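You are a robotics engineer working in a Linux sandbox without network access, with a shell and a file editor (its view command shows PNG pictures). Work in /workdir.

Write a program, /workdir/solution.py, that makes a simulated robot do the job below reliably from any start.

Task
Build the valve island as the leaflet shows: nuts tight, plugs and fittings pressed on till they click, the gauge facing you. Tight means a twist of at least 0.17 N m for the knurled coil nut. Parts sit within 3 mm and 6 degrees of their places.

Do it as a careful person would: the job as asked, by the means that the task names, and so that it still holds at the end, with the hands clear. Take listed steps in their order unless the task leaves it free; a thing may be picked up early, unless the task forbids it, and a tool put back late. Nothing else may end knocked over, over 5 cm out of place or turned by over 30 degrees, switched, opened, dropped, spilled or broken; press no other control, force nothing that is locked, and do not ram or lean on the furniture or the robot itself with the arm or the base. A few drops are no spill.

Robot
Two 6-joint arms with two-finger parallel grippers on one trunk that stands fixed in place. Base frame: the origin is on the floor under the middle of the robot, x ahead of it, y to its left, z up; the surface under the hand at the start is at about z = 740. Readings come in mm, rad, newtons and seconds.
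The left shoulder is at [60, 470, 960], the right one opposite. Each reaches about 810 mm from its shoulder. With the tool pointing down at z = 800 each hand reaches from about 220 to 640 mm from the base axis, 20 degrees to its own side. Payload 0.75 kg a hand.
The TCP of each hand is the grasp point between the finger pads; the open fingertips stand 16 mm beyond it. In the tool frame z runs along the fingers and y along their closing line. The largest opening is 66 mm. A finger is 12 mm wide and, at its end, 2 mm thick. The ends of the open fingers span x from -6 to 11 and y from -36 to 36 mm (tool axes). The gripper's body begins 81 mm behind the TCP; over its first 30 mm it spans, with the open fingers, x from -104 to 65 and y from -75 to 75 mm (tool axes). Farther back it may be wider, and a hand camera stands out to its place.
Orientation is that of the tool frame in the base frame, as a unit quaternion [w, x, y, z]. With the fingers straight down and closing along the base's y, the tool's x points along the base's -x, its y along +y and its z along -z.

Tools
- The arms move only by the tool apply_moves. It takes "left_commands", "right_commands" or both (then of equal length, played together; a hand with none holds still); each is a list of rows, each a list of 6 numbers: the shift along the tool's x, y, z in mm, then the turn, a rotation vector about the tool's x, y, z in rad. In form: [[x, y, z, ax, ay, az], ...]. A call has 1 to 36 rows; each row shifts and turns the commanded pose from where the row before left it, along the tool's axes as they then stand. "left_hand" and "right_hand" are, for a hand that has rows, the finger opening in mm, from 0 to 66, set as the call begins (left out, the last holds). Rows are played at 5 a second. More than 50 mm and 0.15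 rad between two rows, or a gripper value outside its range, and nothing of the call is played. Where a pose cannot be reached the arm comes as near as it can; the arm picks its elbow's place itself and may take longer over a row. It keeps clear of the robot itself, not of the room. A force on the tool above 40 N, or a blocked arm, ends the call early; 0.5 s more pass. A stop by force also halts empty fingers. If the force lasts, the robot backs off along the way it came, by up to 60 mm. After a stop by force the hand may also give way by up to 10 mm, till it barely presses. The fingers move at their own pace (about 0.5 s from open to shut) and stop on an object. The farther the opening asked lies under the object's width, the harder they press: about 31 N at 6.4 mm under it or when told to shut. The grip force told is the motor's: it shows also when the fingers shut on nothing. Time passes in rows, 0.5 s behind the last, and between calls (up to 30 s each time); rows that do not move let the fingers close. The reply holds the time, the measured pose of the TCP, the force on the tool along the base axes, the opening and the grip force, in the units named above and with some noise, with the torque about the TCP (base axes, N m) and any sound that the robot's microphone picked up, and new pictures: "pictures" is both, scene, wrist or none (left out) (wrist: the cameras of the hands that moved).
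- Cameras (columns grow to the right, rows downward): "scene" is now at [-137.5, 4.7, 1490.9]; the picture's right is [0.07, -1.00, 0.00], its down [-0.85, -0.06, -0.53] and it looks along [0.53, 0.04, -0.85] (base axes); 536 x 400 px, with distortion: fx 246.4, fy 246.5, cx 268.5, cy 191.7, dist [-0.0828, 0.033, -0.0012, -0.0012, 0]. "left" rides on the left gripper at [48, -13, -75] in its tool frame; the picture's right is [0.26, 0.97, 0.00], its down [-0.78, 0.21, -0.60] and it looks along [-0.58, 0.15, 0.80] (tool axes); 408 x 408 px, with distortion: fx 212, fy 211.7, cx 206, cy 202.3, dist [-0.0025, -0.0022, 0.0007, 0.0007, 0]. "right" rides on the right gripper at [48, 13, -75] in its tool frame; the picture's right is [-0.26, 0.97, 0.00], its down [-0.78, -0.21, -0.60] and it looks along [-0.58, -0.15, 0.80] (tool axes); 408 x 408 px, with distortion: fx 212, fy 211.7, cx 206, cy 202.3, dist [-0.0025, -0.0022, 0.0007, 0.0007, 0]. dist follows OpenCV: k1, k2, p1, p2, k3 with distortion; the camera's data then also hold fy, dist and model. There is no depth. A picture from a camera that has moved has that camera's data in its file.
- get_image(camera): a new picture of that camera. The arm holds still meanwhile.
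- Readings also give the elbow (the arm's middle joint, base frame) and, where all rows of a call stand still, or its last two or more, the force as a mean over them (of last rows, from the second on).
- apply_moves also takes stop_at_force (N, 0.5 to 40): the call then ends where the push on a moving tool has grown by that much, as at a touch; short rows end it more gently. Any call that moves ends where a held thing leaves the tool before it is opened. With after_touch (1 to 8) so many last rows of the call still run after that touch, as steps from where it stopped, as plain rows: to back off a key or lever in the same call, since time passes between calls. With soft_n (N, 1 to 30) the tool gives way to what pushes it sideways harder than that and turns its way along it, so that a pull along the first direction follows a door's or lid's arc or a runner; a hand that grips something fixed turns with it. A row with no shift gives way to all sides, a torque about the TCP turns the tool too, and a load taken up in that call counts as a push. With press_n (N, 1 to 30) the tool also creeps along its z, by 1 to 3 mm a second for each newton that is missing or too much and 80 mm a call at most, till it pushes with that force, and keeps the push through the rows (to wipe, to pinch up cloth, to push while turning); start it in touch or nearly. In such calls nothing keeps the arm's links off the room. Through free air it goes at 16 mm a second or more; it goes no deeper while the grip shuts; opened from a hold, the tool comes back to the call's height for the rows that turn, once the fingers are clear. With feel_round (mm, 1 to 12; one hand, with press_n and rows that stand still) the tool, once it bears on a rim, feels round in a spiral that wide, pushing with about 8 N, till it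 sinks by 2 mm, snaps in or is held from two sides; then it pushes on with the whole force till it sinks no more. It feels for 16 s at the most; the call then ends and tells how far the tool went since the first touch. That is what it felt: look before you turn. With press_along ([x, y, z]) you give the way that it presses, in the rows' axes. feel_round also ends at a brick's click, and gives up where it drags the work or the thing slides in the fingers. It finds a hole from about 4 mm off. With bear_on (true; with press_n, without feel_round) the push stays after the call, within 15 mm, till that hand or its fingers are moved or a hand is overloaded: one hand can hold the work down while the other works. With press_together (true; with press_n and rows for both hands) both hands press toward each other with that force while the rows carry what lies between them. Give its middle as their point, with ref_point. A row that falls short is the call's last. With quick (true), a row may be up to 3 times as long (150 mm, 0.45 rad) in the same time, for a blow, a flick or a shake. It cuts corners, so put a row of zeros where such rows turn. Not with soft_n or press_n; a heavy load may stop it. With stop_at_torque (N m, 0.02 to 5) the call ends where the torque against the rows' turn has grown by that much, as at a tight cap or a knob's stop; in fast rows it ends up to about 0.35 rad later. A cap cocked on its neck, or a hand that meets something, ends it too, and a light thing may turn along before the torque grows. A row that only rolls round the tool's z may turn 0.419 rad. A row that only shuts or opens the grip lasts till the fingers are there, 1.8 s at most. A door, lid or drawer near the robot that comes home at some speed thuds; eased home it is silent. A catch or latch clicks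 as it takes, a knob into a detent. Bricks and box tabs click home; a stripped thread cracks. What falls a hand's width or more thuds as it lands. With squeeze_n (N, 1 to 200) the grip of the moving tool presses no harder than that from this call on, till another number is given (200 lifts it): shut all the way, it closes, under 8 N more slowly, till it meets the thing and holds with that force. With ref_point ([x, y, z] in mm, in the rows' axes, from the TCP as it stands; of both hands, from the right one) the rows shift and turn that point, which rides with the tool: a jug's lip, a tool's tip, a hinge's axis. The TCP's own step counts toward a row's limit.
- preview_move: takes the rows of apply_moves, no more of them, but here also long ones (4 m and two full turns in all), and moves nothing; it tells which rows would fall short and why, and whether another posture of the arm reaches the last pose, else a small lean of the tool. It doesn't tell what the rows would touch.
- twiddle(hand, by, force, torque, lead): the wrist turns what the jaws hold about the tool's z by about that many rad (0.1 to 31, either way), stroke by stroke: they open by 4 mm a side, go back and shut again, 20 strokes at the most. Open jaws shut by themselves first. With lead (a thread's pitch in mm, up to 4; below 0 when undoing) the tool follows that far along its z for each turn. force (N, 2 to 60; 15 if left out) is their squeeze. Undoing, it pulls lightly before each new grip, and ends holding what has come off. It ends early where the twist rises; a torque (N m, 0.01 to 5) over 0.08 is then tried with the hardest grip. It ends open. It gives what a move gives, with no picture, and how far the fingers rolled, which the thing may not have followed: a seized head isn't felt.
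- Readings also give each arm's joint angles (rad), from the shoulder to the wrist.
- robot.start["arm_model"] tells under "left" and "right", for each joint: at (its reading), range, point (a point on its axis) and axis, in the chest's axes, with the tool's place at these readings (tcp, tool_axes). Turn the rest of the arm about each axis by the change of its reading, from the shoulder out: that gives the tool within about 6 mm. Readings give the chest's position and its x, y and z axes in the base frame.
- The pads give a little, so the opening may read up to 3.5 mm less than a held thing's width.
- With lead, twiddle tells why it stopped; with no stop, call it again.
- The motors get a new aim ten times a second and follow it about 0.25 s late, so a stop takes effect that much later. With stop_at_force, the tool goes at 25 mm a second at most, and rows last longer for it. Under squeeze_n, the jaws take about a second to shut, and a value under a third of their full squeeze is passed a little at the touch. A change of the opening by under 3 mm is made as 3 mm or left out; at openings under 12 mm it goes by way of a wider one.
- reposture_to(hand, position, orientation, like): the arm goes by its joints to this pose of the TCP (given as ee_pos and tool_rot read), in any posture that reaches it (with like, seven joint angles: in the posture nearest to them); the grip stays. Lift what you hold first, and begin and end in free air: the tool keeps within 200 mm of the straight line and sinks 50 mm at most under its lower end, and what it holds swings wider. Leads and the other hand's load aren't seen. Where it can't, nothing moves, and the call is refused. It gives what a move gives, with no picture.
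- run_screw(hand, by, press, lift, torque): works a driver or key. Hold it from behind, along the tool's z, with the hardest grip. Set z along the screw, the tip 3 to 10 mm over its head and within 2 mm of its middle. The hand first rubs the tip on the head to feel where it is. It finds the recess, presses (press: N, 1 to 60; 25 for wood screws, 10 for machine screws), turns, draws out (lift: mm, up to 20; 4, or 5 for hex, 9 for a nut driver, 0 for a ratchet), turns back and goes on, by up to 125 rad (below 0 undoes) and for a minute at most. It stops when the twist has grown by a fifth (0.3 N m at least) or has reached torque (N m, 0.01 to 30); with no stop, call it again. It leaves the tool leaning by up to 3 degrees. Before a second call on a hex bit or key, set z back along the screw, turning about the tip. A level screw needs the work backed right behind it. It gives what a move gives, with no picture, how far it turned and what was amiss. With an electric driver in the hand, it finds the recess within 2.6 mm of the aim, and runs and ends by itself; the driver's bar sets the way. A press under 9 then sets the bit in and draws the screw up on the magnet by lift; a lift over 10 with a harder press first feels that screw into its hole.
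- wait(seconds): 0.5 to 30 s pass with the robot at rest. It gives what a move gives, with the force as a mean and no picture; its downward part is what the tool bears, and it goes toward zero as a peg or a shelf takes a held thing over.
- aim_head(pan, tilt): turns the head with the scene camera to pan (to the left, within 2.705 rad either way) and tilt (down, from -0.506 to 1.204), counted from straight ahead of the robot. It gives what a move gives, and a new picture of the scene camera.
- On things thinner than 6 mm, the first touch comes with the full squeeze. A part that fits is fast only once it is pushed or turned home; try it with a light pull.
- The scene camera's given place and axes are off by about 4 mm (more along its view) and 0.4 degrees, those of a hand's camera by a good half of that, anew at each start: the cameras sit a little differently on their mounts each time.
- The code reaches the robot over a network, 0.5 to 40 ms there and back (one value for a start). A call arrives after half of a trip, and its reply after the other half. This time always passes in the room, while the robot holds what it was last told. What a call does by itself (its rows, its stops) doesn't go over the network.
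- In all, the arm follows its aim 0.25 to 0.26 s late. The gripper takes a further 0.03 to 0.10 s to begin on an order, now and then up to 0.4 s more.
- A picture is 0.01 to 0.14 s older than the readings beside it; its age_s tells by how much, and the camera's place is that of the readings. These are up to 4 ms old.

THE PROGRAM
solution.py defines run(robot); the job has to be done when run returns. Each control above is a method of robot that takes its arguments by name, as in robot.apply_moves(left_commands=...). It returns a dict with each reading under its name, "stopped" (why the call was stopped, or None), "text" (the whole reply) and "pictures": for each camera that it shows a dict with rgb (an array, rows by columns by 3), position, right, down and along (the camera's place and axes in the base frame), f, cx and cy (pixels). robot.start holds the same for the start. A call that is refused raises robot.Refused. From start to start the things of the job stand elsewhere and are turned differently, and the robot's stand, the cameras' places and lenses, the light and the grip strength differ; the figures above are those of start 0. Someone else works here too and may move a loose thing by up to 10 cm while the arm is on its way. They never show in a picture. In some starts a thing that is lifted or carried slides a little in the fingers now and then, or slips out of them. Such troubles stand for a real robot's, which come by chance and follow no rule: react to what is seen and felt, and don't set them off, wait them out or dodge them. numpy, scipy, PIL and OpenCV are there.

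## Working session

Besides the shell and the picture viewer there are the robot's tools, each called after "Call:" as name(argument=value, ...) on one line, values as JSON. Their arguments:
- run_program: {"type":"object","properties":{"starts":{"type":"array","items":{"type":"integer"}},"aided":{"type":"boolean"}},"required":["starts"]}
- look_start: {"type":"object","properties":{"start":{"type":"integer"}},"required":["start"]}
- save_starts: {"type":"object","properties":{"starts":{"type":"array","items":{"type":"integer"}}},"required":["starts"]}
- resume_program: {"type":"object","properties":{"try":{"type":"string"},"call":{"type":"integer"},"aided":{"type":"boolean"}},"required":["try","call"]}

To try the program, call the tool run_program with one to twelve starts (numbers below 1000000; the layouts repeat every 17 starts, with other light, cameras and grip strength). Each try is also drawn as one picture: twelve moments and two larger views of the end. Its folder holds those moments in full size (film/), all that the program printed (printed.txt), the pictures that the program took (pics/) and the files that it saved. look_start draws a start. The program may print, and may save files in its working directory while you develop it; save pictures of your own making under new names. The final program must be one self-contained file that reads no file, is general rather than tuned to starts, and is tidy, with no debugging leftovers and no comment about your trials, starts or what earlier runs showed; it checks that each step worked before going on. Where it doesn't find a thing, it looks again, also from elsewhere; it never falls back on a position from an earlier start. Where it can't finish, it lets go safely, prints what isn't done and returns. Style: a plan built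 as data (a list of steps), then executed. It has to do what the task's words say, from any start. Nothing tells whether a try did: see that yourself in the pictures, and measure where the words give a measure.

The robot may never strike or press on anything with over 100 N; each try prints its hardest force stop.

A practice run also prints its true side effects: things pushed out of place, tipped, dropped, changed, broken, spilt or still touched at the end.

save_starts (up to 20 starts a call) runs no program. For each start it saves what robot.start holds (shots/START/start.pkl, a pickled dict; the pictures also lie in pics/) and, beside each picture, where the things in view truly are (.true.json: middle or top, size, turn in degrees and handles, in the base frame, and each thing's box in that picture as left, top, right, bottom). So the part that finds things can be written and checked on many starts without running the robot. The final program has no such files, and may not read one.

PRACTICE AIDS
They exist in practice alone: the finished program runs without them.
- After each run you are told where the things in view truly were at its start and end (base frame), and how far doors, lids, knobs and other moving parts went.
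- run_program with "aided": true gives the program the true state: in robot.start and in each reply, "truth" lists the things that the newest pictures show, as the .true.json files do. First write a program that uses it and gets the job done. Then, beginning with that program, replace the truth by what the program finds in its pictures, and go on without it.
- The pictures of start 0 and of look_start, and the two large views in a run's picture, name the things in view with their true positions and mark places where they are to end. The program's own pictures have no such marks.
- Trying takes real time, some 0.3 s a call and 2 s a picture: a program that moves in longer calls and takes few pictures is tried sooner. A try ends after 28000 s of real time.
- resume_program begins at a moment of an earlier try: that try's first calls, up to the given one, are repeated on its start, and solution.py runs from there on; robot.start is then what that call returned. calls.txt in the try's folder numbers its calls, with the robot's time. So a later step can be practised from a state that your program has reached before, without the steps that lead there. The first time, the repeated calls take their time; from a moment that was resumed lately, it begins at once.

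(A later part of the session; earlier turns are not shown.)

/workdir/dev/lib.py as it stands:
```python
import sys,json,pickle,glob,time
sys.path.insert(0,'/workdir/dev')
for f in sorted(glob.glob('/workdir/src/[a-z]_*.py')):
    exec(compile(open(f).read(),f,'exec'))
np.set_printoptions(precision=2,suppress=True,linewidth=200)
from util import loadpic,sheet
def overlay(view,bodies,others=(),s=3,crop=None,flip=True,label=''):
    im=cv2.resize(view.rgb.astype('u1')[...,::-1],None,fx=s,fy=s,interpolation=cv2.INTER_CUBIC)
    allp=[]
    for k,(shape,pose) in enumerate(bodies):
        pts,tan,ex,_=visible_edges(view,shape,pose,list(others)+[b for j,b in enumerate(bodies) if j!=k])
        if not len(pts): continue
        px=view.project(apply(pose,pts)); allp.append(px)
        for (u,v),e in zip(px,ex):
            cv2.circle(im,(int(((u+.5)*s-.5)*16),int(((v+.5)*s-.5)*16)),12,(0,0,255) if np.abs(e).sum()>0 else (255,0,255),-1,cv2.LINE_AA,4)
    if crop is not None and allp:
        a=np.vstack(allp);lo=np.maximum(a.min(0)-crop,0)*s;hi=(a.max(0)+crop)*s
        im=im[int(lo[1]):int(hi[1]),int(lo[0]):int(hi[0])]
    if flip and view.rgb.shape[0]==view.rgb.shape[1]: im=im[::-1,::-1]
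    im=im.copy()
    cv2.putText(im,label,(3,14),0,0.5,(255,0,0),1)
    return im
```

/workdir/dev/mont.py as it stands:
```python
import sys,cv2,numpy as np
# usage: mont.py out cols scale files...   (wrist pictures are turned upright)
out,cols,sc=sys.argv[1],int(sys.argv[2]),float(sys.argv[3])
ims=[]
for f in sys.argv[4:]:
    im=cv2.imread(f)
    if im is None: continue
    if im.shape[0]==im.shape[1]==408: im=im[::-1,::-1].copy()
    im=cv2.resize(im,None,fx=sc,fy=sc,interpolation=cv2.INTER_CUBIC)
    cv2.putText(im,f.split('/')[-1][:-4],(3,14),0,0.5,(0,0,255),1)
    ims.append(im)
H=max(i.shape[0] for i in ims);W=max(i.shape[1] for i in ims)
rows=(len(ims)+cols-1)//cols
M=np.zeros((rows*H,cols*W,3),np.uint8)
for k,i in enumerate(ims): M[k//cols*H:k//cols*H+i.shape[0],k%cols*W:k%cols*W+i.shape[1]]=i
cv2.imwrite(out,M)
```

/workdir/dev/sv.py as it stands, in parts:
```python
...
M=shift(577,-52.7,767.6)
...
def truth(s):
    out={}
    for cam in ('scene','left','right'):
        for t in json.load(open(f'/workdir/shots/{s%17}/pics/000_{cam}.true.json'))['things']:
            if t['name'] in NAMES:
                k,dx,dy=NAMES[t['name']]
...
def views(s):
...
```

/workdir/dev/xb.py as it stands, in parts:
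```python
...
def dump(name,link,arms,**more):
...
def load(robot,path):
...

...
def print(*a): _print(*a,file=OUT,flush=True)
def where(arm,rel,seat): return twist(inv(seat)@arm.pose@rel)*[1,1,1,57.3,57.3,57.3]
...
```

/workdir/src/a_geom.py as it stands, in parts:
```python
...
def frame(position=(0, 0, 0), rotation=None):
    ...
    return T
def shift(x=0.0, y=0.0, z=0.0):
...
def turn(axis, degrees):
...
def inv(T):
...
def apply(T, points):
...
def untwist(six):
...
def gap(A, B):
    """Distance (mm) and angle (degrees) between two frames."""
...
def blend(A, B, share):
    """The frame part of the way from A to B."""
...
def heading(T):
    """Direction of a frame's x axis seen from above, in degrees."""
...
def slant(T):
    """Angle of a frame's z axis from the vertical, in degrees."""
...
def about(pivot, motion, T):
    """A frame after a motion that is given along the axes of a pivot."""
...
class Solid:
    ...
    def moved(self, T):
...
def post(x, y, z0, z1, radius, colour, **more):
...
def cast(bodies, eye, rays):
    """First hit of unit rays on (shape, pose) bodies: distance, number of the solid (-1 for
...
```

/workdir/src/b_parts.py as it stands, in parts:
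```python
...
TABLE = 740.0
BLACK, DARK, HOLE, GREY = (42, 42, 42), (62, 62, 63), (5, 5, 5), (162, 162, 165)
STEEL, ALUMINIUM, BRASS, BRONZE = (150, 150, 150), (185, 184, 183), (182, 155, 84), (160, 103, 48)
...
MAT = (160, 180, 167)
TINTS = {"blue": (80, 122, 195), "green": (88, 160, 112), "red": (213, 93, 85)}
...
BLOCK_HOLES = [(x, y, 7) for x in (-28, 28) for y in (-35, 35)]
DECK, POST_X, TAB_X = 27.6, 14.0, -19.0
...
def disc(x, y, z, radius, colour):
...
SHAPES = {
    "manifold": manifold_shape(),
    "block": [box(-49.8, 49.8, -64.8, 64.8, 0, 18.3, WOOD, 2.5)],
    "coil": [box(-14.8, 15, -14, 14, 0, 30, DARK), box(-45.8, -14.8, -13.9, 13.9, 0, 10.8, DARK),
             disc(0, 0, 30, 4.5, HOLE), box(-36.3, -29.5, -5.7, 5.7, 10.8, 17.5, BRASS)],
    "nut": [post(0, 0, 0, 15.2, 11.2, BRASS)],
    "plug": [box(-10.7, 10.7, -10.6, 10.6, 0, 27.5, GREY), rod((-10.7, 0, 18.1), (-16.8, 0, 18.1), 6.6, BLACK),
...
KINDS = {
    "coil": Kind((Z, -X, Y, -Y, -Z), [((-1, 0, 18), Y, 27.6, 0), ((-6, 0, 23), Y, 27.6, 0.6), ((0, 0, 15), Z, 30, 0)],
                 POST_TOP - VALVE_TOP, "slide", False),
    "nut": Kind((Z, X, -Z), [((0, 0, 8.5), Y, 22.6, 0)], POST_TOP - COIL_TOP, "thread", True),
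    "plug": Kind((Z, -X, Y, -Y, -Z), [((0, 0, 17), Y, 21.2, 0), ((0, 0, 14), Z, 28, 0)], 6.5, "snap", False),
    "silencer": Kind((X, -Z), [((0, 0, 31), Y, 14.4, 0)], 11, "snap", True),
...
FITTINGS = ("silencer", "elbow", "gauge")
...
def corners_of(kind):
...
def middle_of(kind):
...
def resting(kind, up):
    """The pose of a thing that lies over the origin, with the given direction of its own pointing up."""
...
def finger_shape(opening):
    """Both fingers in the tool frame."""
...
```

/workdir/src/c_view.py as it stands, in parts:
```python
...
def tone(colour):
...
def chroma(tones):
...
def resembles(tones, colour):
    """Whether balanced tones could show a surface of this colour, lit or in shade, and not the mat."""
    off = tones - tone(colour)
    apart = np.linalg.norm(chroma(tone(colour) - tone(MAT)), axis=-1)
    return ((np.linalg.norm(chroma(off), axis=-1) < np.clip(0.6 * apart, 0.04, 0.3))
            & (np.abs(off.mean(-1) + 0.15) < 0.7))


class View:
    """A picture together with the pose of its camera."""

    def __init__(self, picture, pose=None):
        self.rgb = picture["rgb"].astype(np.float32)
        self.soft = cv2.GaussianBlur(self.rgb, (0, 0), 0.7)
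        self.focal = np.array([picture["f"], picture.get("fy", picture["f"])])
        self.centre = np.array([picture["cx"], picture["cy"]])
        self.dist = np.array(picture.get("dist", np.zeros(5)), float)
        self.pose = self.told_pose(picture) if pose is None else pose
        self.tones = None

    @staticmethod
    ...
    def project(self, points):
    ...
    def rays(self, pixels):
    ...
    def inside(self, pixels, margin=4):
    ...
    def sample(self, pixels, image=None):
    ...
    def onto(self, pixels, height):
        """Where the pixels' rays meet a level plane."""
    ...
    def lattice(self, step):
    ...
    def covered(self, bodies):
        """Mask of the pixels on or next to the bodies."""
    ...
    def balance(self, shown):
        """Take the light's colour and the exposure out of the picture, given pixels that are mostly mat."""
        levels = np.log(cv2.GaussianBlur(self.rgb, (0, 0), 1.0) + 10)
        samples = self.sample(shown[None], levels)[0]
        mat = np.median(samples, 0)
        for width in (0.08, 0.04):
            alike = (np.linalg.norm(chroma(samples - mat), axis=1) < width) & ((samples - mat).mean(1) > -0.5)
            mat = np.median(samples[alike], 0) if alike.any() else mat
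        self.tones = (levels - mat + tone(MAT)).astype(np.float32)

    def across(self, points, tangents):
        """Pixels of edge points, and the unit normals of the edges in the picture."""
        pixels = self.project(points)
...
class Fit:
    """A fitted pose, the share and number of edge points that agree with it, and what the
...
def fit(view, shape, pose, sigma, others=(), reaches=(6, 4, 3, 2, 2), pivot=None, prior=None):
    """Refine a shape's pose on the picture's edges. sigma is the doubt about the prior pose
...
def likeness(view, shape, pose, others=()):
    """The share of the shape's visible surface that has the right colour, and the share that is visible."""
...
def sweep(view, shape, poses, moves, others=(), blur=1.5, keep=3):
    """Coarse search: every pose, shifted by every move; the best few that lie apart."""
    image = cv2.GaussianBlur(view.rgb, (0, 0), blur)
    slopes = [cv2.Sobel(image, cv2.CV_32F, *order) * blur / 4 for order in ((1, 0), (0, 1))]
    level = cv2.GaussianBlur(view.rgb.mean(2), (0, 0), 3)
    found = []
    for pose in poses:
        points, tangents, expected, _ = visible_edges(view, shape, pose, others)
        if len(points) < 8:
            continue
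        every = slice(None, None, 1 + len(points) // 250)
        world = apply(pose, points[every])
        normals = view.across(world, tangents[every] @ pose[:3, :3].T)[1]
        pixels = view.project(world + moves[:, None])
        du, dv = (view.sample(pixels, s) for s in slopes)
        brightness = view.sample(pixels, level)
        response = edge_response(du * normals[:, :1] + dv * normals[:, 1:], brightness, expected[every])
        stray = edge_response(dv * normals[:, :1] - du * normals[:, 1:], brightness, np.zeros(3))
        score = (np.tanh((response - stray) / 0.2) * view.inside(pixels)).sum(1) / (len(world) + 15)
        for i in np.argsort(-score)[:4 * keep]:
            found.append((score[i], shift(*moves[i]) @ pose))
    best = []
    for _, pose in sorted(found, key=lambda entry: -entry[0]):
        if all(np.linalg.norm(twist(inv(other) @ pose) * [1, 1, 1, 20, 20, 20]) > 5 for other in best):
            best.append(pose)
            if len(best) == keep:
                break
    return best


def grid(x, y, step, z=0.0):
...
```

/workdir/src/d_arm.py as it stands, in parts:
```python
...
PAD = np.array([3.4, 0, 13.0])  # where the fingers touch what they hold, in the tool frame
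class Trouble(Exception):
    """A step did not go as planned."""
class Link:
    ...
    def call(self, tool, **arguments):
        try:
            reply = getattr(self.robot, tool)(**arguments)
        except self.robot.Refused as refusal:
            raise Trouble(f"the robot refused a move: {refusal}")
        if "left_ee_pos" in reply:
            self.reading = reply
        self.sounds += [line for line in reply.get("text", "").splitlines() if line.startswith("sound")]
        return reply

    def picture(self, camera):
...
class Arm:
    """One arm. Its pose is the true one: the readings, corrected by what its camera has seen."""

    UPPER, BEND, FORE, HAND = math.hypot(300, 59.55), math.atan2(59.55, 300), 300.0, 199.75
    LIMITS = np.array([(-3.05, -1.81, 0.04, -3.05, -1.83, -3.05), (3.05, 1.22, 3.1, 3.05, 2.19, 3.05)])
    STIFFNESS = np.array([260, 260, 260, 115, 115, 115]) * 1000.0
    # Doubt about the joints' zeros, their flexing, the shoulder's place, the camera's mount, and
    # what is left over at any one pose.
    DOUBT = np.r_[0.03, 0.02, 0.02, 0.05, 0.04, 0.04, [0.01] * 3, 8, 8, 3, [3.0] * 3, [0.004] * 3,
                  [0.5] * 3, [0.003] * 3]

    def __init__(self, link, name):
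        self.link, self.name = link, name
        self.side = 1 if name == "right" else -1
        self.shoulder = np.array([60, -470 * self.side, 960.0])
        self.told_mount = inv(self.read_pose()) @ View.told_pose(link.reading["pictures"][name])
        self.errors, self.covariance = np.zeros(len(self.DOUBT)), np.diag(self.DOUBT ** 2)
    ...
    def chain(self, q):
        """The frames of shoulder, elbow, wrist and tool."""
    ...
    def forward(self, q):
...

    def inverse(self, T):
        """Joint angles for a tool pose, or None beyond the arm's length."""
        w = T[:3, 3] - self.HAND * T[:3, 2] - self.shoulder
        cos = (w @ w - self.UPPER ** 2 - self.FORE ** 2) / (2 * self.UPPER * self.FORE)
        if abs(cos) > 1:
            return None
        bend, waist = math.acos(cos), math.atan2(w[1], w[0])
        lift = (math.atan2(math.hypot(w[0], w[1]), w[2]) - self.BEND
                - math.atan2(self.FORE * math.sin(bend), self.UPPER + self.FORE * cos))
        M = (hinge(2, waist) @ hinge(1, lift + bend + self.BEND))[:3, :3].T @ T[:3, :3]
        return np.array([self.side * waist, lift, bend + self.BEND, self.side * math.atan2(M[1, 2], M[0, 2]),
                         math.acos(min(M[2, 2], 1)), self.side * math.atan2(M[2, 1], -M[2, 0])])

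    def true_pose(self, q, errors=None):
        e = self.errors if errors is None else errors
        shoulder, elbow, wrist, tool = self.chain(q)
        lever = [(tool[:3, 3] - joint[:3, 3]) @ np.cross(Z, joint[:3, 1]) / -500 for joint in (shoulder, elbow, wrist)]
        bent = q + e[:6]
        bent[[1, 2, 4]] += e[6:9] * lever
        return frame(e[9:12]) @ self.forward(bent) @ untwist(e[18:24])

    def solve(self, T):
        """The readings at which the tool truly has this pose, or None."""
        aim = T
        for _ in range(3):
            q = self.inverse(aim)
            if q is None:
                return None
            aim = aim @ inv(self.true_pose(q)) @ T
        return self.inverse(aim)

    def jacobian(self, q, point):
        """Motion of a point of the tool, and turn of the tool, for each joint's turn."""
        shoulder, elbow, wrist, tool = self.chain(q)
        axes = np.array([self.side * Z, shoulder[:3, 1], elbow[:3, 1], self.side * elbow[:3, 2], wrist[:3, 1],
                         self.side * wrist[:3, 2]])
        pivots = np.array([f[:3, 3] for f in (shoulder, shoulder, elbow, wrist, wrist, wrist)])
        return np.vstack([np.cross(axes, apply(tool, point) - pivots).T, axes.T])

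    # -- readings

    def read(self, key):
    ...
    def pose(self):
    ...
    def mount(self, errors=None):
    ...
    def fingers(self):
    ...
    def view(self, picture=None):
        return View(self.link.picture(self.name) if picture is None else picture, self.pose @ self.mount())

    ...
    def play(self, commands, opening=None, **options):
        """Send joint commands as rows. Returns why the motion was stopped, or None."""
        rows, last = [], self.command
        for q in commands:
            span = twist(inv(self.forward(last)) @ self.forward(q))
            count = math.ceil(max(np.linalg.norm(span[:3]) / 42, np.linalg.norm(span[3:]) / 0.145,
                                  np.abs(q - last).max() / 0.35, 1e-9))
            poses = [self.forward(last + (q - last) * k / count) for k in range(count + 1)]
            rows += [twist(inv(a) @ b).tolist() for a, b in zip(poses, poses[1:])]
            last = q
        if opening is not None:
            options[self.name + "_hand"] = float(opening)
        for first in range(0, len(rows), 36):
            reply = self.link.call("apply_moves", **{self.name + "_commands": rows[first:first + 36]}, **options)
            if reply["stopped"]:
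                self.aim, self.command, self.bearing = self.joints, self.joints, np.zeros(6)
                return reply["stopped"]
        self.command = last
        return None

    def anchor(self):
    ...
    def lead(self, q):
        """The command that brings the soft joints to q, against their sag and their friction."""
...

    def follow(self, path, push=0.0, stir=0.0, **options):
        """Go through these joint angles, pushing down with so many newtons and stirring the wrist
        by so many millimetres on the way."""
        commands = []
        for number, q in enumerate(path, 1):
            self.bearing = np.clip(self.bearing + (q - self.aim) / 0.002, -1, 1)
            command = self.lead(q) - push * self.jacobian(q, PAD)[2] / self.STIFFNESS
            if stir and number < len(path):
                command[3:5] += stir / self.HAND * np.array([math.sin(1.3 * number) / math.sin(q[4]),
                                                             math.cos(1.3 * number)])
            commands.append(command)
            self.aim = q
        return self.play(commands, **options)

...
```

View /workdir/tmp/v.png

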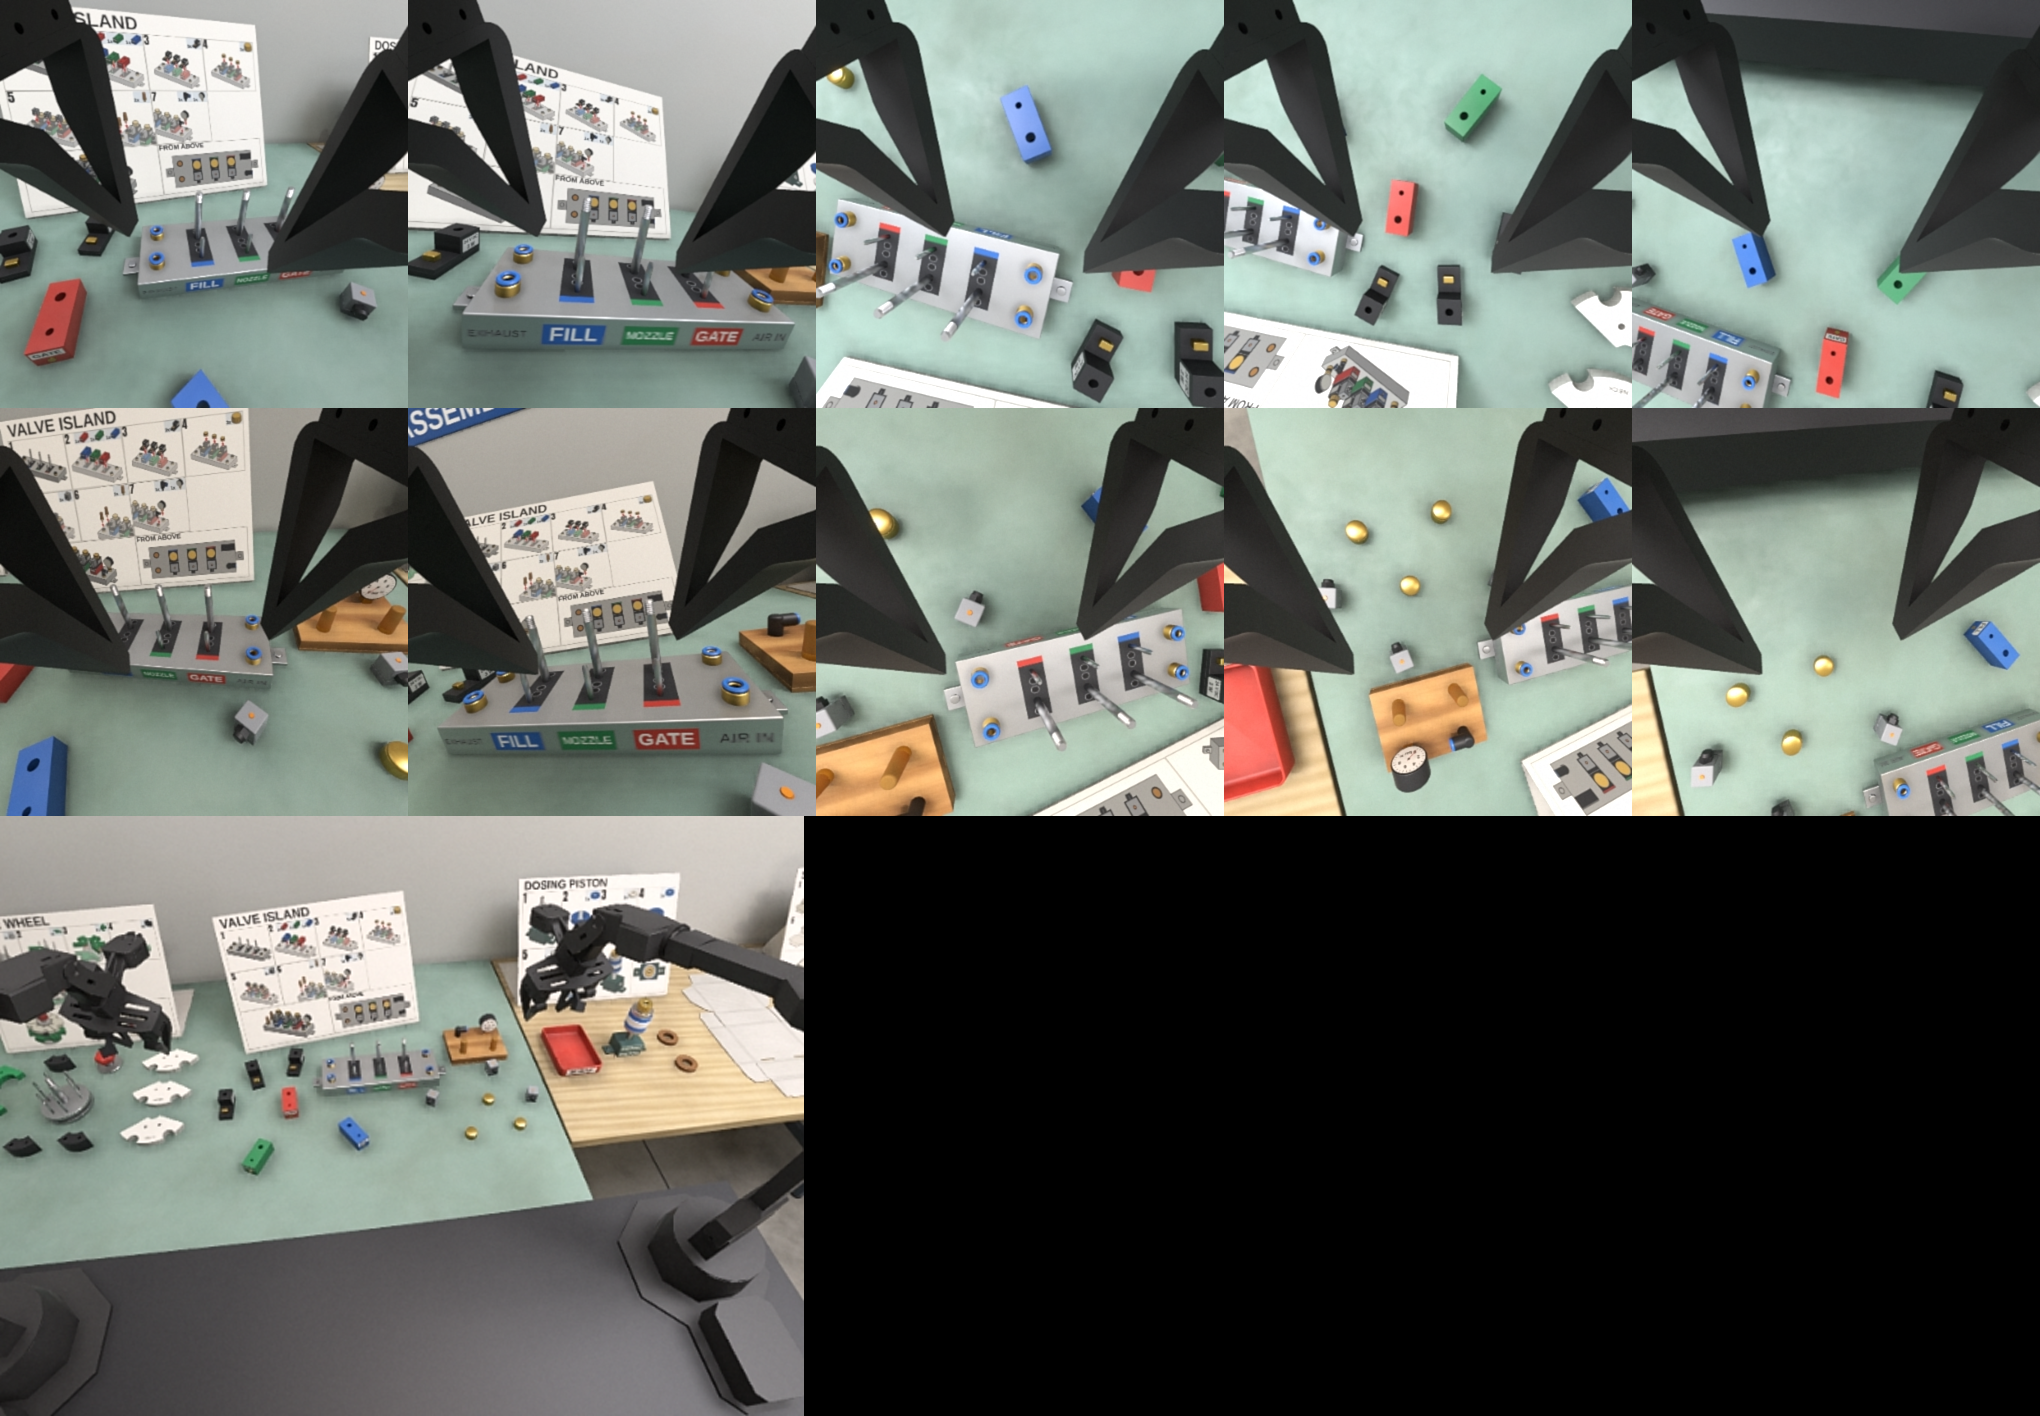

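```bash
cd /workdir && ls runs/020_start0 runs/019_start0 | head -50; cut -c1-250 runs/019_start0/out.txt | tail -32; cat dev/x5.py dev/x6.py | cut -c1-220; cat runs/020_start0/printed.txt | head
```

```text
runs/019_start0:
calls.txt
film
film.png
log.pkl
out.txt
pics
printed.txt
s4.pkl
solution.py

runs/020_start0:
calls.txt
elbow.pkl
film
film.png
gauge.pkl
log.pkl
out.txt
p.pkl
pics
printed.txt
s5.pkl
solution.py
  turned 22.2 [ 0.46 -0.16 -0.1  -0.3   0.46  0.2 ] [0.16 0.07 0.1 ] [-10.3 -12.6   2.8] tq 0.18387203800420693 []
nut 9 0.69 60 [0.25 1.36 1.75] t 443.2 [ 2.04 -2.18 -0.4   0.56  0.13  0.29] tq -0.1593020894162218
  turned 22.2 [ 0.21 -0.09  0.06 -0.4   0.09  0.28] [0.22 0.1  0.03] [ -9.8 -12.8   4.3] tq 0.11356286274932204 []
nut 10 0.7 61 [0.   1.61 1.52] t 450.6 [ 2.45 -1.47 -0.13  0.33 -0.02  0.04] tq -0.1494626632988012
  turned 22.2 [ 0.72 -0.29 -0.52 -0.19  0.33  0.22] [0.18 0.13 0.06] [-10.4 -12.7   3.9] tq 0.14833844194862414 []
nut 11 0.69 60 [-0.06  1.56  1.45] t 457.7 [ 1.23 -1.66 -0.49  0.27  0.12  0.53] tq -0.14551891130777267
  turned 22.2 [-0.04 -0.23 -0.27 -0.11  0.27  0.12] [0.17 0.07 0.05] [-10.5 -12.3   3.7] tq 0.12826707622440145 []
nut 12 0.69 59 [-0.23  1.58  1.06] t 465.1 [ 2.41 -1.89 -0.33  0.26  0.01  0.17] tq -0.1461216020105478
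  turned 22.2 [ 0.19 -0.08  0.06 -0.47  0.22  0.16] [0.22 0.11 0.04] [-10.1 -12.1   3.8] tq 0.11801529120300677 []
nut 13 0.77 67 [-0.37  1.34  1.  ] t 472.4 [ 0.98 -2.02 -0.71  0.11  0.16  0.28] tq -0.11125597059418739
  turned 22.0 [ 0.1  -0.29 -0.17 -0.31  0.2   0.16] [0.14 0.06 0.11] [-8.4 -9.6  2.7] tq 0.17038779237246082 []
nut 14 0.71 62 [-0.33  1.88  0.68] t 480.0 [ 1.11 -1.54 -0.36  0.22  0.09  0.18] tq -0.1326408401175913
  turned 22.2 [-0.67 -0.26 -0.28 -0.33 -0.02  0.27] [0.11 0.1  0.07] [ -9.9 -11.8   3. ] tq 0.1406721575158036 []
nut 15 0.7 61 [0.03 1.49 0.25] t 487.6 [-0.06 -1.81 -0.66  0.24  0.23  0.02] tq -0.14524334383235626
  turned 22.2 [-1.17 -0.2  -0.24 -0.06 -0.01 -0.45] [0.07 0.   0.39] [ -7.7 -11.8   3.4] tq 0.4601207577959316 []
nut 16 0.69 60 [-0.16  1.88  0.23] t 495.5 [ 1.93 -1.69 -0.46  0.49  0.07  0.16] tq -0.14916349698997777
  turned 22.2 [-0.61 -0.17  0.19 -0.49 -0.02 -0.51] [0.04 0.08 0.3 ] [ -7.5 -10.9   3.2] tq 0.3652038748279967 []
nut 17 0.72 63 [-0.04  1.84  0.12] t 502.8 [ 1.22 -1.68 -0.06  0.5   0.12  0.24] tq -0.1313851289011172
  turned 22.2 [-1.13 -0.34  0.29 -0.3   0.02 -0.23] [-0.03  0.03  0.25] [-5.9 -8.3  1.6] tq 0.2950427272530923 []
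nut 18 0.7 61 [ 0.03  1.45 -0.04] t 510.4 [ 0.44 -1.34 -0.87  0.04  0.11  0.23] tq -0.18202149483020746
  turned 22.2 [-1.34 -0.47 -0.08 -0.44 -0.07 -0.46] [-0.03  0.05  0.22] [-8.2 -9.5  2.6] tq 0.26965122649693535 []
nut 19 0.7 61 [0.18 1.68 0.21] t 517.8 [ 1.45 -1.61 -0.59  0.22  0.11  0.32] tq -0.12787713600407927
  turned 22.2 [-0.41 -0.27 -0.03 -0.55 -0.07 -0.29] [0.09 0.13 0.27] [ -7.2 -10.5   2.4] tq 0.3347604499428579 []
nut 20 0.71 60 [-0.17  1.76 -0.18] t 525.0 [ 1.4  -1.42 -0.29  0.59  0.24  0.2 ] tq -0.1418964035847588
  turned 22.2 [-1.66 -0.27  0.03 -0.03 -0.27  0.02] [-0.1  -0.07  0.27] [ -8.7 -11.6   1.9] tq 0.3315554925301945 []
nut 21 0.7 61 [-0.19  1.82  0.12] t 532.5 [ 0.6  -1.81 -0.42  0.36  0.26  0.15] tq -0.1506973503133368
  turned 22.2 [-1.18 -0.15 -0.43 -0.1   0.11 -0.09] [0.02 0.1  0.25] [-6.6 -8.8  2.5] tq 0.30278729479866945 []
nut 22 0.67 58 [0.21 1.73 0.33] t 540.0 [ 0.92 -2.4  -1.33  0.31  0.13  0.3 ] tq -0.16020363168476753
  turned 22.2 [-1.45 -0.25 -0.08 -0.33  0.11 -0.17] [0.02 0.02 0.16] [-5.9 -9.5  3.2] tq 0.2138078583594269 []
nut 23 0.7 61 [-0.01  1.78 -0.2 ] t 547.4 [ 1.06 -1.25 -0.7   0.65  0.13  0.12] tq -0.14025512437940177
  turned 22.2 [-1.65 -0.52 -0.51 -0.26 -0.06  0.12] [0.1  0.02 0.23] [ -7.3 -11.2   2. ] tq 0.29257488580020935 []
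saved s4 at call 76
def run(robot):
    link=Link(robot);L,R=Arm(link,'left'),Arm(link,'right');data=[]
    try:
        L.anchor();R.anchor()
        jgo(L,hand((400,330,1000),0,0))
        for p,lean in (((587,2,880),54),((587,-53,880),40),((587,-108,880),30),((450,-250,850),10)):
          for k in range(6):
            T=grasp(p,0,lean,180);pt=PAD+inv(T)[:3,:3]@(0,0,-15)
            jgo(R,shift(-30,0,50)@T) 
            R.follow(R.line(shift(z=16)@T,6));e=[apply(R.pose,pt)-apply(shift(z=16)@T,pt)]
            for z in (13,10,8,6,4,2,0):
                G=shift(z=z)@T
                if k%3==0: R.follow([R.solve(G)])
                else: R.nudge(G,pt,stir=0 if k%3==1 else .3)
                e.append(apply(R.pose,pt)-apply(G,pt))
            data.append((p,k%3,e,gap(R.pose,G)[1]))
    finally: pickle.dump(data,open('data.pkl','wb'))
def run(robot):
    link=Link(robot);L,R=Arm(link,'left'),Arm(link,'right')
    try:
        for a in (L,R): print(a.calibrate_mount(a.view(robot.start['pictures'][a.name])),a.errors[12:18]);a.anchor()
        jgo(L,hand((520,30,920),0,42,180));register(L,L.view(),first=True)
        jgo(L,hand((500,0,850),-20,45,0));register(L,L.view(),first=True)
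        jgo(L,hand((480,60,860),0,40,180));register(L,L.view())
        seat=M@shift(14,55,0);placed=[]
        rel=take(L,'blue valve',shift(379,102,740)@turn(Z,2)@shift(14),grasp((-4,0,20),0,49,180),35,up=120)
        rel=bring(L,'blue valve',rel,seat,POST_TOP)
        dump('v',link,(L,R),rel=rel,seat=seat)
        assert lower(L,rel,seat,POST_TOP)
        v=leave(L,40,80);placed.append((SHAPES['blue valve'],seat));look_at(L,*placed[-1],[(SHAPES['manifold'],M)],False,v)
        seat=seat@shift(z=26)
        rel=take(L,'coil',shift(471,71,740)@turn(Z,12)@shift(15.5),grasp((0,0,17),0,49,180),40,up=130)
        rel=bring(L,'coil',rel,seat,POST_TOP-26,placed)
        dump('c',link,(L,R),rel=rel,seat=seat)
        assert lower(L,rel,seat,POST_TOP-26)
        v=leave(L,40,80);look_at(L,SHAPES['coil'],seat,[(SHAPES['manifold'],M)]+placed,False,v);placed.append((SHAPES['coil'],seat))
        jgo(L,hand((330,330,930),-20,20,180))
        jgo(R,hand((500,-130,930),0,42,180));register(R,R.view(),placed,first=True)
        jgo(R,hand((500,-110,870),10,38,0));register(R,R.view(),placed,first=True)
        jgo(R,hand((470,-130,880),20,35,0));register(R,R.view(),placed)
        seat=seat@shift(z=30)@turn(Z,42)
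        rel=take(R,'nut',shift(397,-220,740)@turn(Z,-10),grasp((0,0,9),0,42,0),36,up=130)
        rel=bring(R,'nut',rel,seat,POST_TOP-56,placed)
        dump('s1',link,(L,R),rel=rel,seat=seat)
        print('seated',lower(R,rel,seat,POST_TOP-56,step=3,pushes=(0,1,2,3),rocks=(0,1,1,1)))
        v=R.view();in_hand(R,SHAPES['nut'],rel,v)
        dump('s2',link,(L,R),rel=rel,seat=seat)
    except Exception as e:
        import traceback;print(traceback.format_exc())
    finally: pickle.dump(LOG,open('log.pkl','wb'))
```

```bash
cd /workdir && python - <<'E'
import re
p='src/c_view.py';s=open(p).read()
s=s.replace('''    apart = np.linalg.norm(chroma(tone(colour) - tone(MAT)), axis=-1)
    return ((np.linalg.norm(chroma(off), axis=-1) < np.clip(0.6 * apart, 0.04, 0.3))
            & (np.abs(off.mean(-1) + 0.15) < 0.7))
''','''    apart = tone(colour) - tone(MAT)
    leeway = np.where(apart.mean(-1) < -0.8, 0.22, np.clip(0.6 * np.linalg.norm(chroma(apart), axis=-1), 0.04, 0.3))
    return (np.linalg.norm(chroma(off), axis=-1) < leeway) & (np.abs(off.mean(-1) + 0.15) < 0.7)
''')
s=s.replace("self.tones = None","self.tones = self.plain = None")
s=s.replace('''        self.tones = (levels - mat + tone(MAT)).astype(np.float32)
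''','''        self.tones = (levels - mat + tone(MAT)).astype(np.float32)
        self.plain = ((np.linalg.norm(chroma(levels - mat), axis=-1) < 0.045)
                      & (np.abs((levels - mat).mean(-1) + 0.1) < 0.45))
''')
s=s.replace("every = slice(None, None, 1 + len(points) // 250)","every = slice(None, None, 1 + len(points) // 130)")
open(p,'w').write(s)

p='src/b_parts.py';s=open(p).read()
s=s.replace('''"nut": [post(0, 0, 0, 15.2, 11.2, BRASS)],''','''"nut": [post(0, 0, 0, 15.2, 11.2, BRASS), disc(0, 0, 0, 4.2, HOLE)],''')
open(p,'w').write(s)

p='src/d_arm.py';s=open(p).read()
s=s.replace('line.startswith("sound")','line.startswith("heard")')
a=s.index("    def inverse(self, T):");b=s.index("    def jacobian(")
s=s[:a]+'''    def inverse(self, T):
        """Joint angles for a tool pose or an array of them; not numbers beyond the arm's length."""
        w = T[..., :3, 3] - self.HAND * T[..., :3, 2] - self.shoulder
        cos = ((w * w).sum(-1) - self.UPPER ** 2 - self.FORE ** 2) / (2 * self.UPPER * self.FORE)
        bend, waist = np.arccos(np.where(np.abs(cos) < 1, cos, np.nan)), np.arctan2(w[..., 1], w[..., 0])
        lift = (np.arctan2(np.hypot(w[..., 0], w[..., 1]), w[..., 2]) - self.BEND
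                - np.arctan2(self.FORE * np.sin(bend), self.UPPER + self.FORE * cos))
        c, s = np.cos(waist)[..., None], np.sin(waist)[..., None]
        out, y = c * T[..., 0, :3] + s * T[..., 1, :3], c * T[..., 1, :3] - s * T[..., 0, :3]
        c, s = np.cos(lift + bend + self.BEND)[..., None], np.sin(lift + bend + self.BEND)[..., None]
        x, z = c * out - s * T[..., 2, :3], s * out + c * T[..., 2, :3]
        return np.stack([self.side * waist, lift, bend + self.BEND, self.side * np.arctan2(y[..., 2], x[..., 2]),
                         np.arccos(np.clip(z[..., 2], -1, 1)), self.side * np.arctan2(z[..., 1], -z[..., 0])], -1)

    def bent(self, q, errors):
        """The true joint angles at these readings."""
        shoulder, elbow, wrist, tool = self.chain(q)
        true = q + errors[:6]
        for joint, f, flex in zip((1, 2, 4), (shoulder, elbow, wrist), errors[6:9]):
            true[joint] += flex * ((tool[0, 3] - f[0, 3]) * f[1, 1] - (tool[1, 3] - f[1, 3]) * f[0, 1]) / 500
        return true

    def true_pose(self, q, errors=None):
        errors = self.errors if errors is None else errors
        return frame(errors[9:12]) @ self.forward(self.bent(q, errors)) @ untwist(errors[18:24])

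    def solve(self, T):
        """The readings at which the tool truly has this pose."""
        bare = frame(-self.errors[9:12]) @ T @ inv(untwist(self.errors[18:24]))
        q = true = self.inverse(bare)
        if np.isnan(true).any():
            raise Trouble(f"a pose is out of the {self.name} arm's reach")
        for _ in range(2):
            q = q + true - self.bent(q, self.errors)
        return q

    def strain(self, tools):
        """A cost for each tool pose that grows toward the ends of the arm's working range."""
        q = self.inverse(frame(-self.errors[9:12]) @ tools) + self.WORKING - self.bent(self.WORKING, self.errors)
        spare = np.nan_to_num(np.minimum(q - self.RANGE[0], self.RANGE[1] - q) / self.RANGE[2], nan=-1.0)
        return np.where(spare.min(-1) > 0, 3 * np.exp(-np.abs(spare)).sum(-1), np.inf)

'''+s[b:]
s=s.replace('''    LIMITS = np.array([(-3.05, -1.81, 0.04, -3.05, -1.83, -3.05), (3.05, 1.22, 3.1, 3.05, 2.19, 3.05)])
''','''    # The joints' working range: lowest, highest, and the distance from either at which strain sets in.
    RANGE = np.array([(-1.5, -0.9, 0.52, -2.3, 0.2, -2.9), (1.7, 1.22, 2.7, 2.3, 2.0, 2.9),
                      (0.2, 0.04, 0.1, 0.5, 0.2, 0.2)])
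    PARKED, WORKING = np.array([0.35, 0, 1.8, 0, 1.0, 0]), np.array([0.7, 1.1, 0.8, 0, 0.6, 0])
''')
s=s.replace("[0.01] * 3, 8, 8, 3,","[0.01] * 3, 12, 12, 3,")
a=s.index("    def follow(");
s=s[:a]+'''    def follow(self, path, push=0.0, **options):
        """Go through these joint angles, pushing down with so many newtons."""
        commands = []
        for q in path:
            self.bearing = np.clip(self.bearing + (q - self.aim) / 0.002, -1, 1)
            commands.append(self.lead(q) - push * self.jacobian(q, PAD)[2] / self.STIFFNESS)
            self.aim = q
        self.play(commands, **options)

    def go(self, goal, step=12.0, **options):
        """Go straight to a pose."""
        start = self.pose
        distance, angle = gap(start, goal)
        count = math.ceil(max(distance / step, 3 * angle / step, 1e-9))
        self.follow([self.solve(blend(start, goal, k / count)) for k in range(1, count + 1)], **options)

    def grip(self, opening):
        self.play([self.command] * 2, opening)
'''
s=s.replace('''        """Send joint commands as rows. Returns why the motion was stopped, or None."""''','''        """Send joint commands as rows."""''')
s=s.replace('''                return reply["stopped"]
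        self.command = last
        return None
''','''                raise Trouble(f"the {self.name} arm was stopped: {reply['stopped']}")
        self.command = last
''')
open(p,'w').write(s)
E
cat > src/e_bench.py <<'E'


# ---------------------------------------------------------------- what stands where

class Thing:
    def __init__(self, kind, pose):
        self.kind, self.shape, self.pose = kind, SHAPES[kind], pose

    @property
    def body(self):
        return self.shape, self.pose

    @property
    def middle(self):
        return apply(self.pose, middle_of(self.kind))

    def spun(self, *angles):
        """Its pose, turned about the vertical through its middle by each angle."""
        return [about(frame(self.middle), turn(Z, angle), self.pose) for angle in angles]


def disk(radius):
    return cv2.getStructuringElement(cv2.MORPH_ELLIPSE, (2 * radius + 1,) * 2)


class Bench:
    """The island as far as it is built, the loose things, and the parts of the table seen to be bare."""

    CORNER, CELLS = np.array([100, -650]), np.array([800, 1300])  # a map of the table in millimetres
    STRANGER = 45  # the height allowed for whatever is not known

    def __init__(self, pose, wanted):
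        self.pose, self.fitted = pose, {}
        self.things, self.missing = [], list(wanted)
        self.bare = np.zeros(self.CELLS, np.uint8)
        self.claim((self.island, pose))

    @staticmethod
    def find_manifold(view):
        """The manifold's pose in a picture of the head's camera, or None."""
        shape, level = SHAPES["manifold"], shift(560, 0, TABLE + DECK)
        starts = sweep(view, shape, [level @ turn(Z, a) for a in range(-30, 31, 6)], grid(150, 210, 7), keep=6)
        best = max((fit(view, shape, pose, (10, 10, 0.1, 0.05, 0.05, 5), reaches=(3, 2, 2, 2)) for pose in starts),
                   key=lambda seen: seen.count, default=Fit(level))
        note("manifold", best.share, best.count, best.pose[:3, 3], heading(best.pose))
        return best.pose if best.share > 0.6 else None

    @property
    def island(self):
        return SHAPES["manifold"] + [solid for _, solids in self.fitted.values() for solid in solids]

    def bodies(self, but=None):
        return [(self.island, self.pose)] + [thing.body for thing in self.things if thing is not but]

    def of_kind(self, *kinds):
        return [thing for thing in self.things if thing.kind in kinds]

    def build_in(self, name, kind, place):
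        self.fitted[name] = place, [solid.moved(place) for solid in SHAPES[kind]]

    def lose(self, thing):
        """Take a thing as missing; with the block go the fittings in it."""
        if thing in self.things:
            note("lost", thing.kind)
            self.things.remove(thing)
            self.missing.append(thing.kind)
        if thing.kind == "block":
            for fitting in self.of_kind(*FITTINGS):
                self.lose(fitting)

    def within_work(self, points):
        local = apply(inv(self.pose), points)
        return (np.abs(local[..., 0] + 90) < 290) & (np.abs(local[..., 1]) < 460)

    # -- the map

    def outlines(self, bodies):
        """The top height and the outline on the map of each solid, the lowest first."""
        pieces = [apply(pose, solid.corners) for shape, pose in bodies for solid in shape]
        return [(p[:, 2].max() - TABLE, cv2.convexHull(np.int32((p[:, :2] - self.CORNER).round()[:, ::-1])))
                for p in sorted(pieces, key=lambda p: p[:, 2].max())]

    def claim(self, body):
        """The table under and around a known thing holds no stranger."""
        for _, outline in self.outlines([body]):
            cv2.fillConvexPoly(self.bare, outline, 1)
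            cv2.polylines(self.bare, [outline], True, 1, 36)

    def heights(self, but=None):
        """How high things stand on each cell. What is unknown behind the island may be a tall stand."""
        unknown = cv2.distanceTransform(1 - cv2.morphologyEx(self.bare, cv2.MORPH_CLOSE, disk(7)), cv2.DIST_L2, 3)
        behind = np.arange(self.CELLS[0])[:, None] + self.CORNER[0] > self.pose[0, 3] + 50
        heights = np.uint8(np.where(unknown > 0, np.minimum(self.STRANGER + 1.5 * unknown * behind, 255), 0))
        for height, outline in self.outlines(self.bodies(but)):
            cv2.fillConvexPoly(heights, outline, int(np.clip(round(height), 0, 255)))
        return heights

    # -- looking

    def take_in(self, view):
        """Balance a picture's colours on the mat, and note where the table shows bare."""
        pixels = view.lattice(6).reshape(-1, 2)
        table = self.within_work(view.onto(pixels, TABLE))
        table &= cast(self.bodies() + view.hiding, view.pose[:3, 3], view.rays(pixels))[1] < 0
        view.balance(pixels[table] if table.sum() > 30 else pixels)
        plain = cv2.erode(cv2.medianBlur(np.uint8(view.plain & ~view.covered(view.hiding)), 5), disk(1))
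        cells = np.stack(np.mgrid[1:self.CELLS[0]:4, 1:self.CELLS[1]:4], -1) + self.CORNER
        pixels = view.project(np.dstack([cells, np.full(cells.shape[:2], TABLE)]))
        self.bare |= np.kron(view.sample(pixels, plain) & view.inside(pixels), np.ones((4, 4), np.uint8))

    def blotches(self, view, kind, known):
        """Points above the table where the picture shows, on the mat, a patch of the kind's colour and size."""
        mask = np.uint8(resembles(view.tones, SHAPES[kind][0].colour) & ~known)
        mask = cv2.morphologyEx(cv2.morphologyEx(mask, cv2.MORPH_CLOSE, disk(1)), cv2.MORPH_OPEN, np.ones((2, 2)))
        count, labels, stats, centres = cv2.connectedComponentsWithStats(mask)
        if count < 2:
            return []
        points = view.onto(centres[1:], TABLE + 15)
        depth = (points - view.pose[:3, 3]) @ view.pose[:3, 2]
        size = stats[1:, 4] * (depth / view.focal[0]) ** 2 / np.sort(np.ptp(corners_of(kind), axis=0))[1:].prod()
        good = []
        for i in np.flatnonzero((size > 0.2) & (size < 3.5) & self.within_work(points)):
            close = cv2.dilate(np.uint8(labels == i + 1), disk(2))
            around = (cv2.dilate(close, disk(4)) > close) & ~known
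            if view.plain[around].sum() > 0.35 * around.sum():
                good.append(i)
        return [points[i] for i in sorted(good, key=lambda i: abs(math.log(size[i])))]

    def match(self, view, kind, poses, moves, but=None):
        """The thing of a kind that fits best at or near any of the poses, and its merit from 0 to 1."""
        shape, others = SHAPES[kind], self.bodies(but) + view.hiding

        def rated(pose):
            seen = fit(view, shape, pose, (4, 4, 1.2, 0.7, 0.7, 8), others, (5, 3, 2, 2),
                       pivot=frame(apply(pose, middle_of(kind))))
            alike, shown = likeness(view, shape, seen.pose, others)
            merit = seen.share * min(alike + 0.25, 1) * min(shown + 0.35, 1) * min(seen.count / 25, 1)
            return merit * seen.count ** 0.3, Thing(kind, seen.pose), merit

        fits = [rated(pose) for pose in sweep(view, shape, poses, moves, others, keep=min(2 + len(poses) // 15, 8))]
        _, thing, merit = max(fits, key=lambda entry: entry[0], default=(0, None, 0.0))
        if merit > 0.4 and not KINDS.get(kind, KINDS["nut"]).round:
            fits += [rated(pose) for pose in thing.spun(*((90, 180, 270) if kind == "plug" else (180,)))]
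            _, thing, merit = max(fits, key=lambda entry: entry[0])
        note("  match", kind, round(merit, 2), thing and (thing.pose[:3, 3], round(heading(thing.pose)), round(slant(thing.pose))))
        return thing, merit

    def guesses(self, view, kind, known, tumbled):
        """Groups of poses at which a thing of this kind may stand, each with the shifts to try."""
        if kind in FITTINGS:
            for block, hole in itertools.product(self.of_kind("block"), BLOCK_HOLES):
                place = block.pose @ shift(*hole)
                if all(gap(place, other.pose)[0] > 10 for other in self.of_kind(*FITTINGS)):
                    yield [place @ turn(Z, a) for a in ([0] if KINDS[kind].round else (0, 90, 180, 270))], grid(3, 3, 1.5)
            if not tumbled:
                return
        for x, y, _ in self.blotches(view, kind, known)[:5]:
            if kind == "block":
                yield [shift(x, y, TABLE) @ turn(Z, a) for a in range(-90, 90, 6)], grid(30, 30, 3)
            else:
                yield [shift(x, y, TABLE) @ turn(Z, a) @ resting(kind, up)
                       for up in (KINDS[kind].rests if tumbled else [Z])
                       for a in ([0] if KINDS[kind].round and up[2] else range(0, 360, 12))], grid(14, 14, 2)

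    def search(self, views, tumbled=False):
        """Look for what is missing in pictures that were taken in; doubtful finds are taken last."""
        doubtful = []
        for view in views:
            known = view.covered(self.bodies() + view.hiding) if self.missing else None
            for kind in sorted(set(self.missing), key=lambda name: (name != "block", name)):
                for poses, moves in self.guesses(view, kind, known, tumbled):
                    thing, merit = self.match(view, kind, poses, moves)
                    if merit > 0.75:
                        self.adopt(thing)
                    elif merit > 0.5:
                        doubtful.append((merit, thing))
                    if kind not in self.missing:
                        break
        for _, thing in sorted(doubtful, key=lambda entry: -entry[0]):
            self.adopt(thing)

    def adopt(self, thing):
        if thing.kind in self.missing and all(np.linalg.norm(other.middle - thing.middle) > 16 for other in self.things):
            self.things.append(thing)
            self.missing.remove(thing.kind)
            self.claim(thing.body)
E
python - <<'E'
p='/workdir/src/c_view.py';s=open(p).read()
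s=s.replace('''    """A picture together with the pose of its camera."""

    def __init__(self, picture, pose=None):
''','''    """A picture, the pose of its camera, and the bodies that ride in front of it."""

    def __init__(self, picture, pose=None, hiding=()):
        self.hiding = list(hiding)
''')
open(p,'w').write(s)
p='/workdir/src/d_arm.py';s=open(p).read()
s=s.replace('''        return View(self.link.picture(self.name) if picture is None else picture, self.pose @ self.mount())''','''        picture = self.link.picture(self.name) if picture is None else picture
        return View(picture, self.pose @ self.mount(), [self.fingers()])''')
open(p,'w').write(s)
E
cat > tmp/t.py <<'E'
exec(open('/workdir/dev/sv.py').read())
LOUD=len(sys.argv)>1
def note(*a):
    if LOUD: print(*a)
V=pickle.load(open('tmp/views.pkl','rb'))
for s in ([int(a) for a in sys.argv[1:]] or range(9)):
    t0=time.time();sc=View(V[s][0]);b=Bench.find_manifold(sc);t1=time.time()
    print(s,b is not None and (b[:3,3],round(heading(b),1)),round(t1-t0,1))
    sc.pose=M@inv(b)@sc.pose
    b=Bench(M,['block','elbow','gauge']+['silencer']*2+['coil','nut','plug']*3+[c+' valve' for c in TINTS])
    S=[View(p,pose,[(finger_shape(op),tool)]) for p,pose,op,tool in V[s][1]]+[sc]
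    for v in S: b.take_in(v)
    t2=time.time()
    b.search([S[i] for i in (3,8,4,9,2,7,0,5,10)])
    tr=truth(s);out=[]
    for t in b.things:
        c=[p for k,p in tr if k==t.kind]
        if not c: continue
        p=min(c,key=lambda p:gap(p,t.pose)[0]);d,a=gap(p,t.pose)
        if t.kind in('nut','silencer'): a=0
        if d>2.5 or a>4: out.append((t.kind,round(d,1),round(a)))
    print('   missing',b.missing,'off',out,round(t2-t1,1),round(time.time()-t2,1))
    H=b.heights();cv2.imwrite(f'tmp/h{s}.png',np.clip((H[::-2,::-2]*2.+50*(H[::-2,::-2]>0)),0,255).astype('u1'))
    pickle.dump((b.bare,[(t.kind,t.pose) for t in b.things]),open(f'tmp/bench{s}.pkl','wb'))
E
python tmp/t.py && python dev/mont.py tmp/m.png 3 1 tmp/h[0-8].png
```

```text
0 (array([580.02, -51.52, 767.6 ]), np.float64(0.5)) 3.1
   missing [] off [] 1.1 15.7
1 (array([574.68, -50.45, 767.6 ]), np.float64(-0.1)) 2.8
   missing [] off [] 0.9 16.8
2 (array([572.99, -53.5 , 767.59]), np.float64(-0.3)) 3.2
   missing [] off [('coil', np.float64(3.5), 1)] 0.9 26.2
3 (array([577.08, -42.29, 767.6 ]), np.float64(0.3)) 3.4
   missing ['gauge'] off [] 0.8 12.8
4 (array([574.89, -50.11, 767.61]), np.float64(-0.0)) 2.9
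   missing [] off [] 0.8 20.1
5 (array([580.57, -46.35, 767.6 ]), np.float64(0.5)) 5.1
   missing [] off [] 1.0 17.3
6 (array([577.89, -50.85, 767.6 ]), np.float64(0.4)) 3.2
   missing [] off [] 0.9 19.0
7 (array([567.77, -47.36, 767.6 ]), np.float64(-0.0)) 2.6
   missing [] off [] 0.9 15.7
8 (array([575.62, -46.95, 767.6 ]), np.float64(-0.5)) 2.5
   missing [] off [] 0.8 10.6
```

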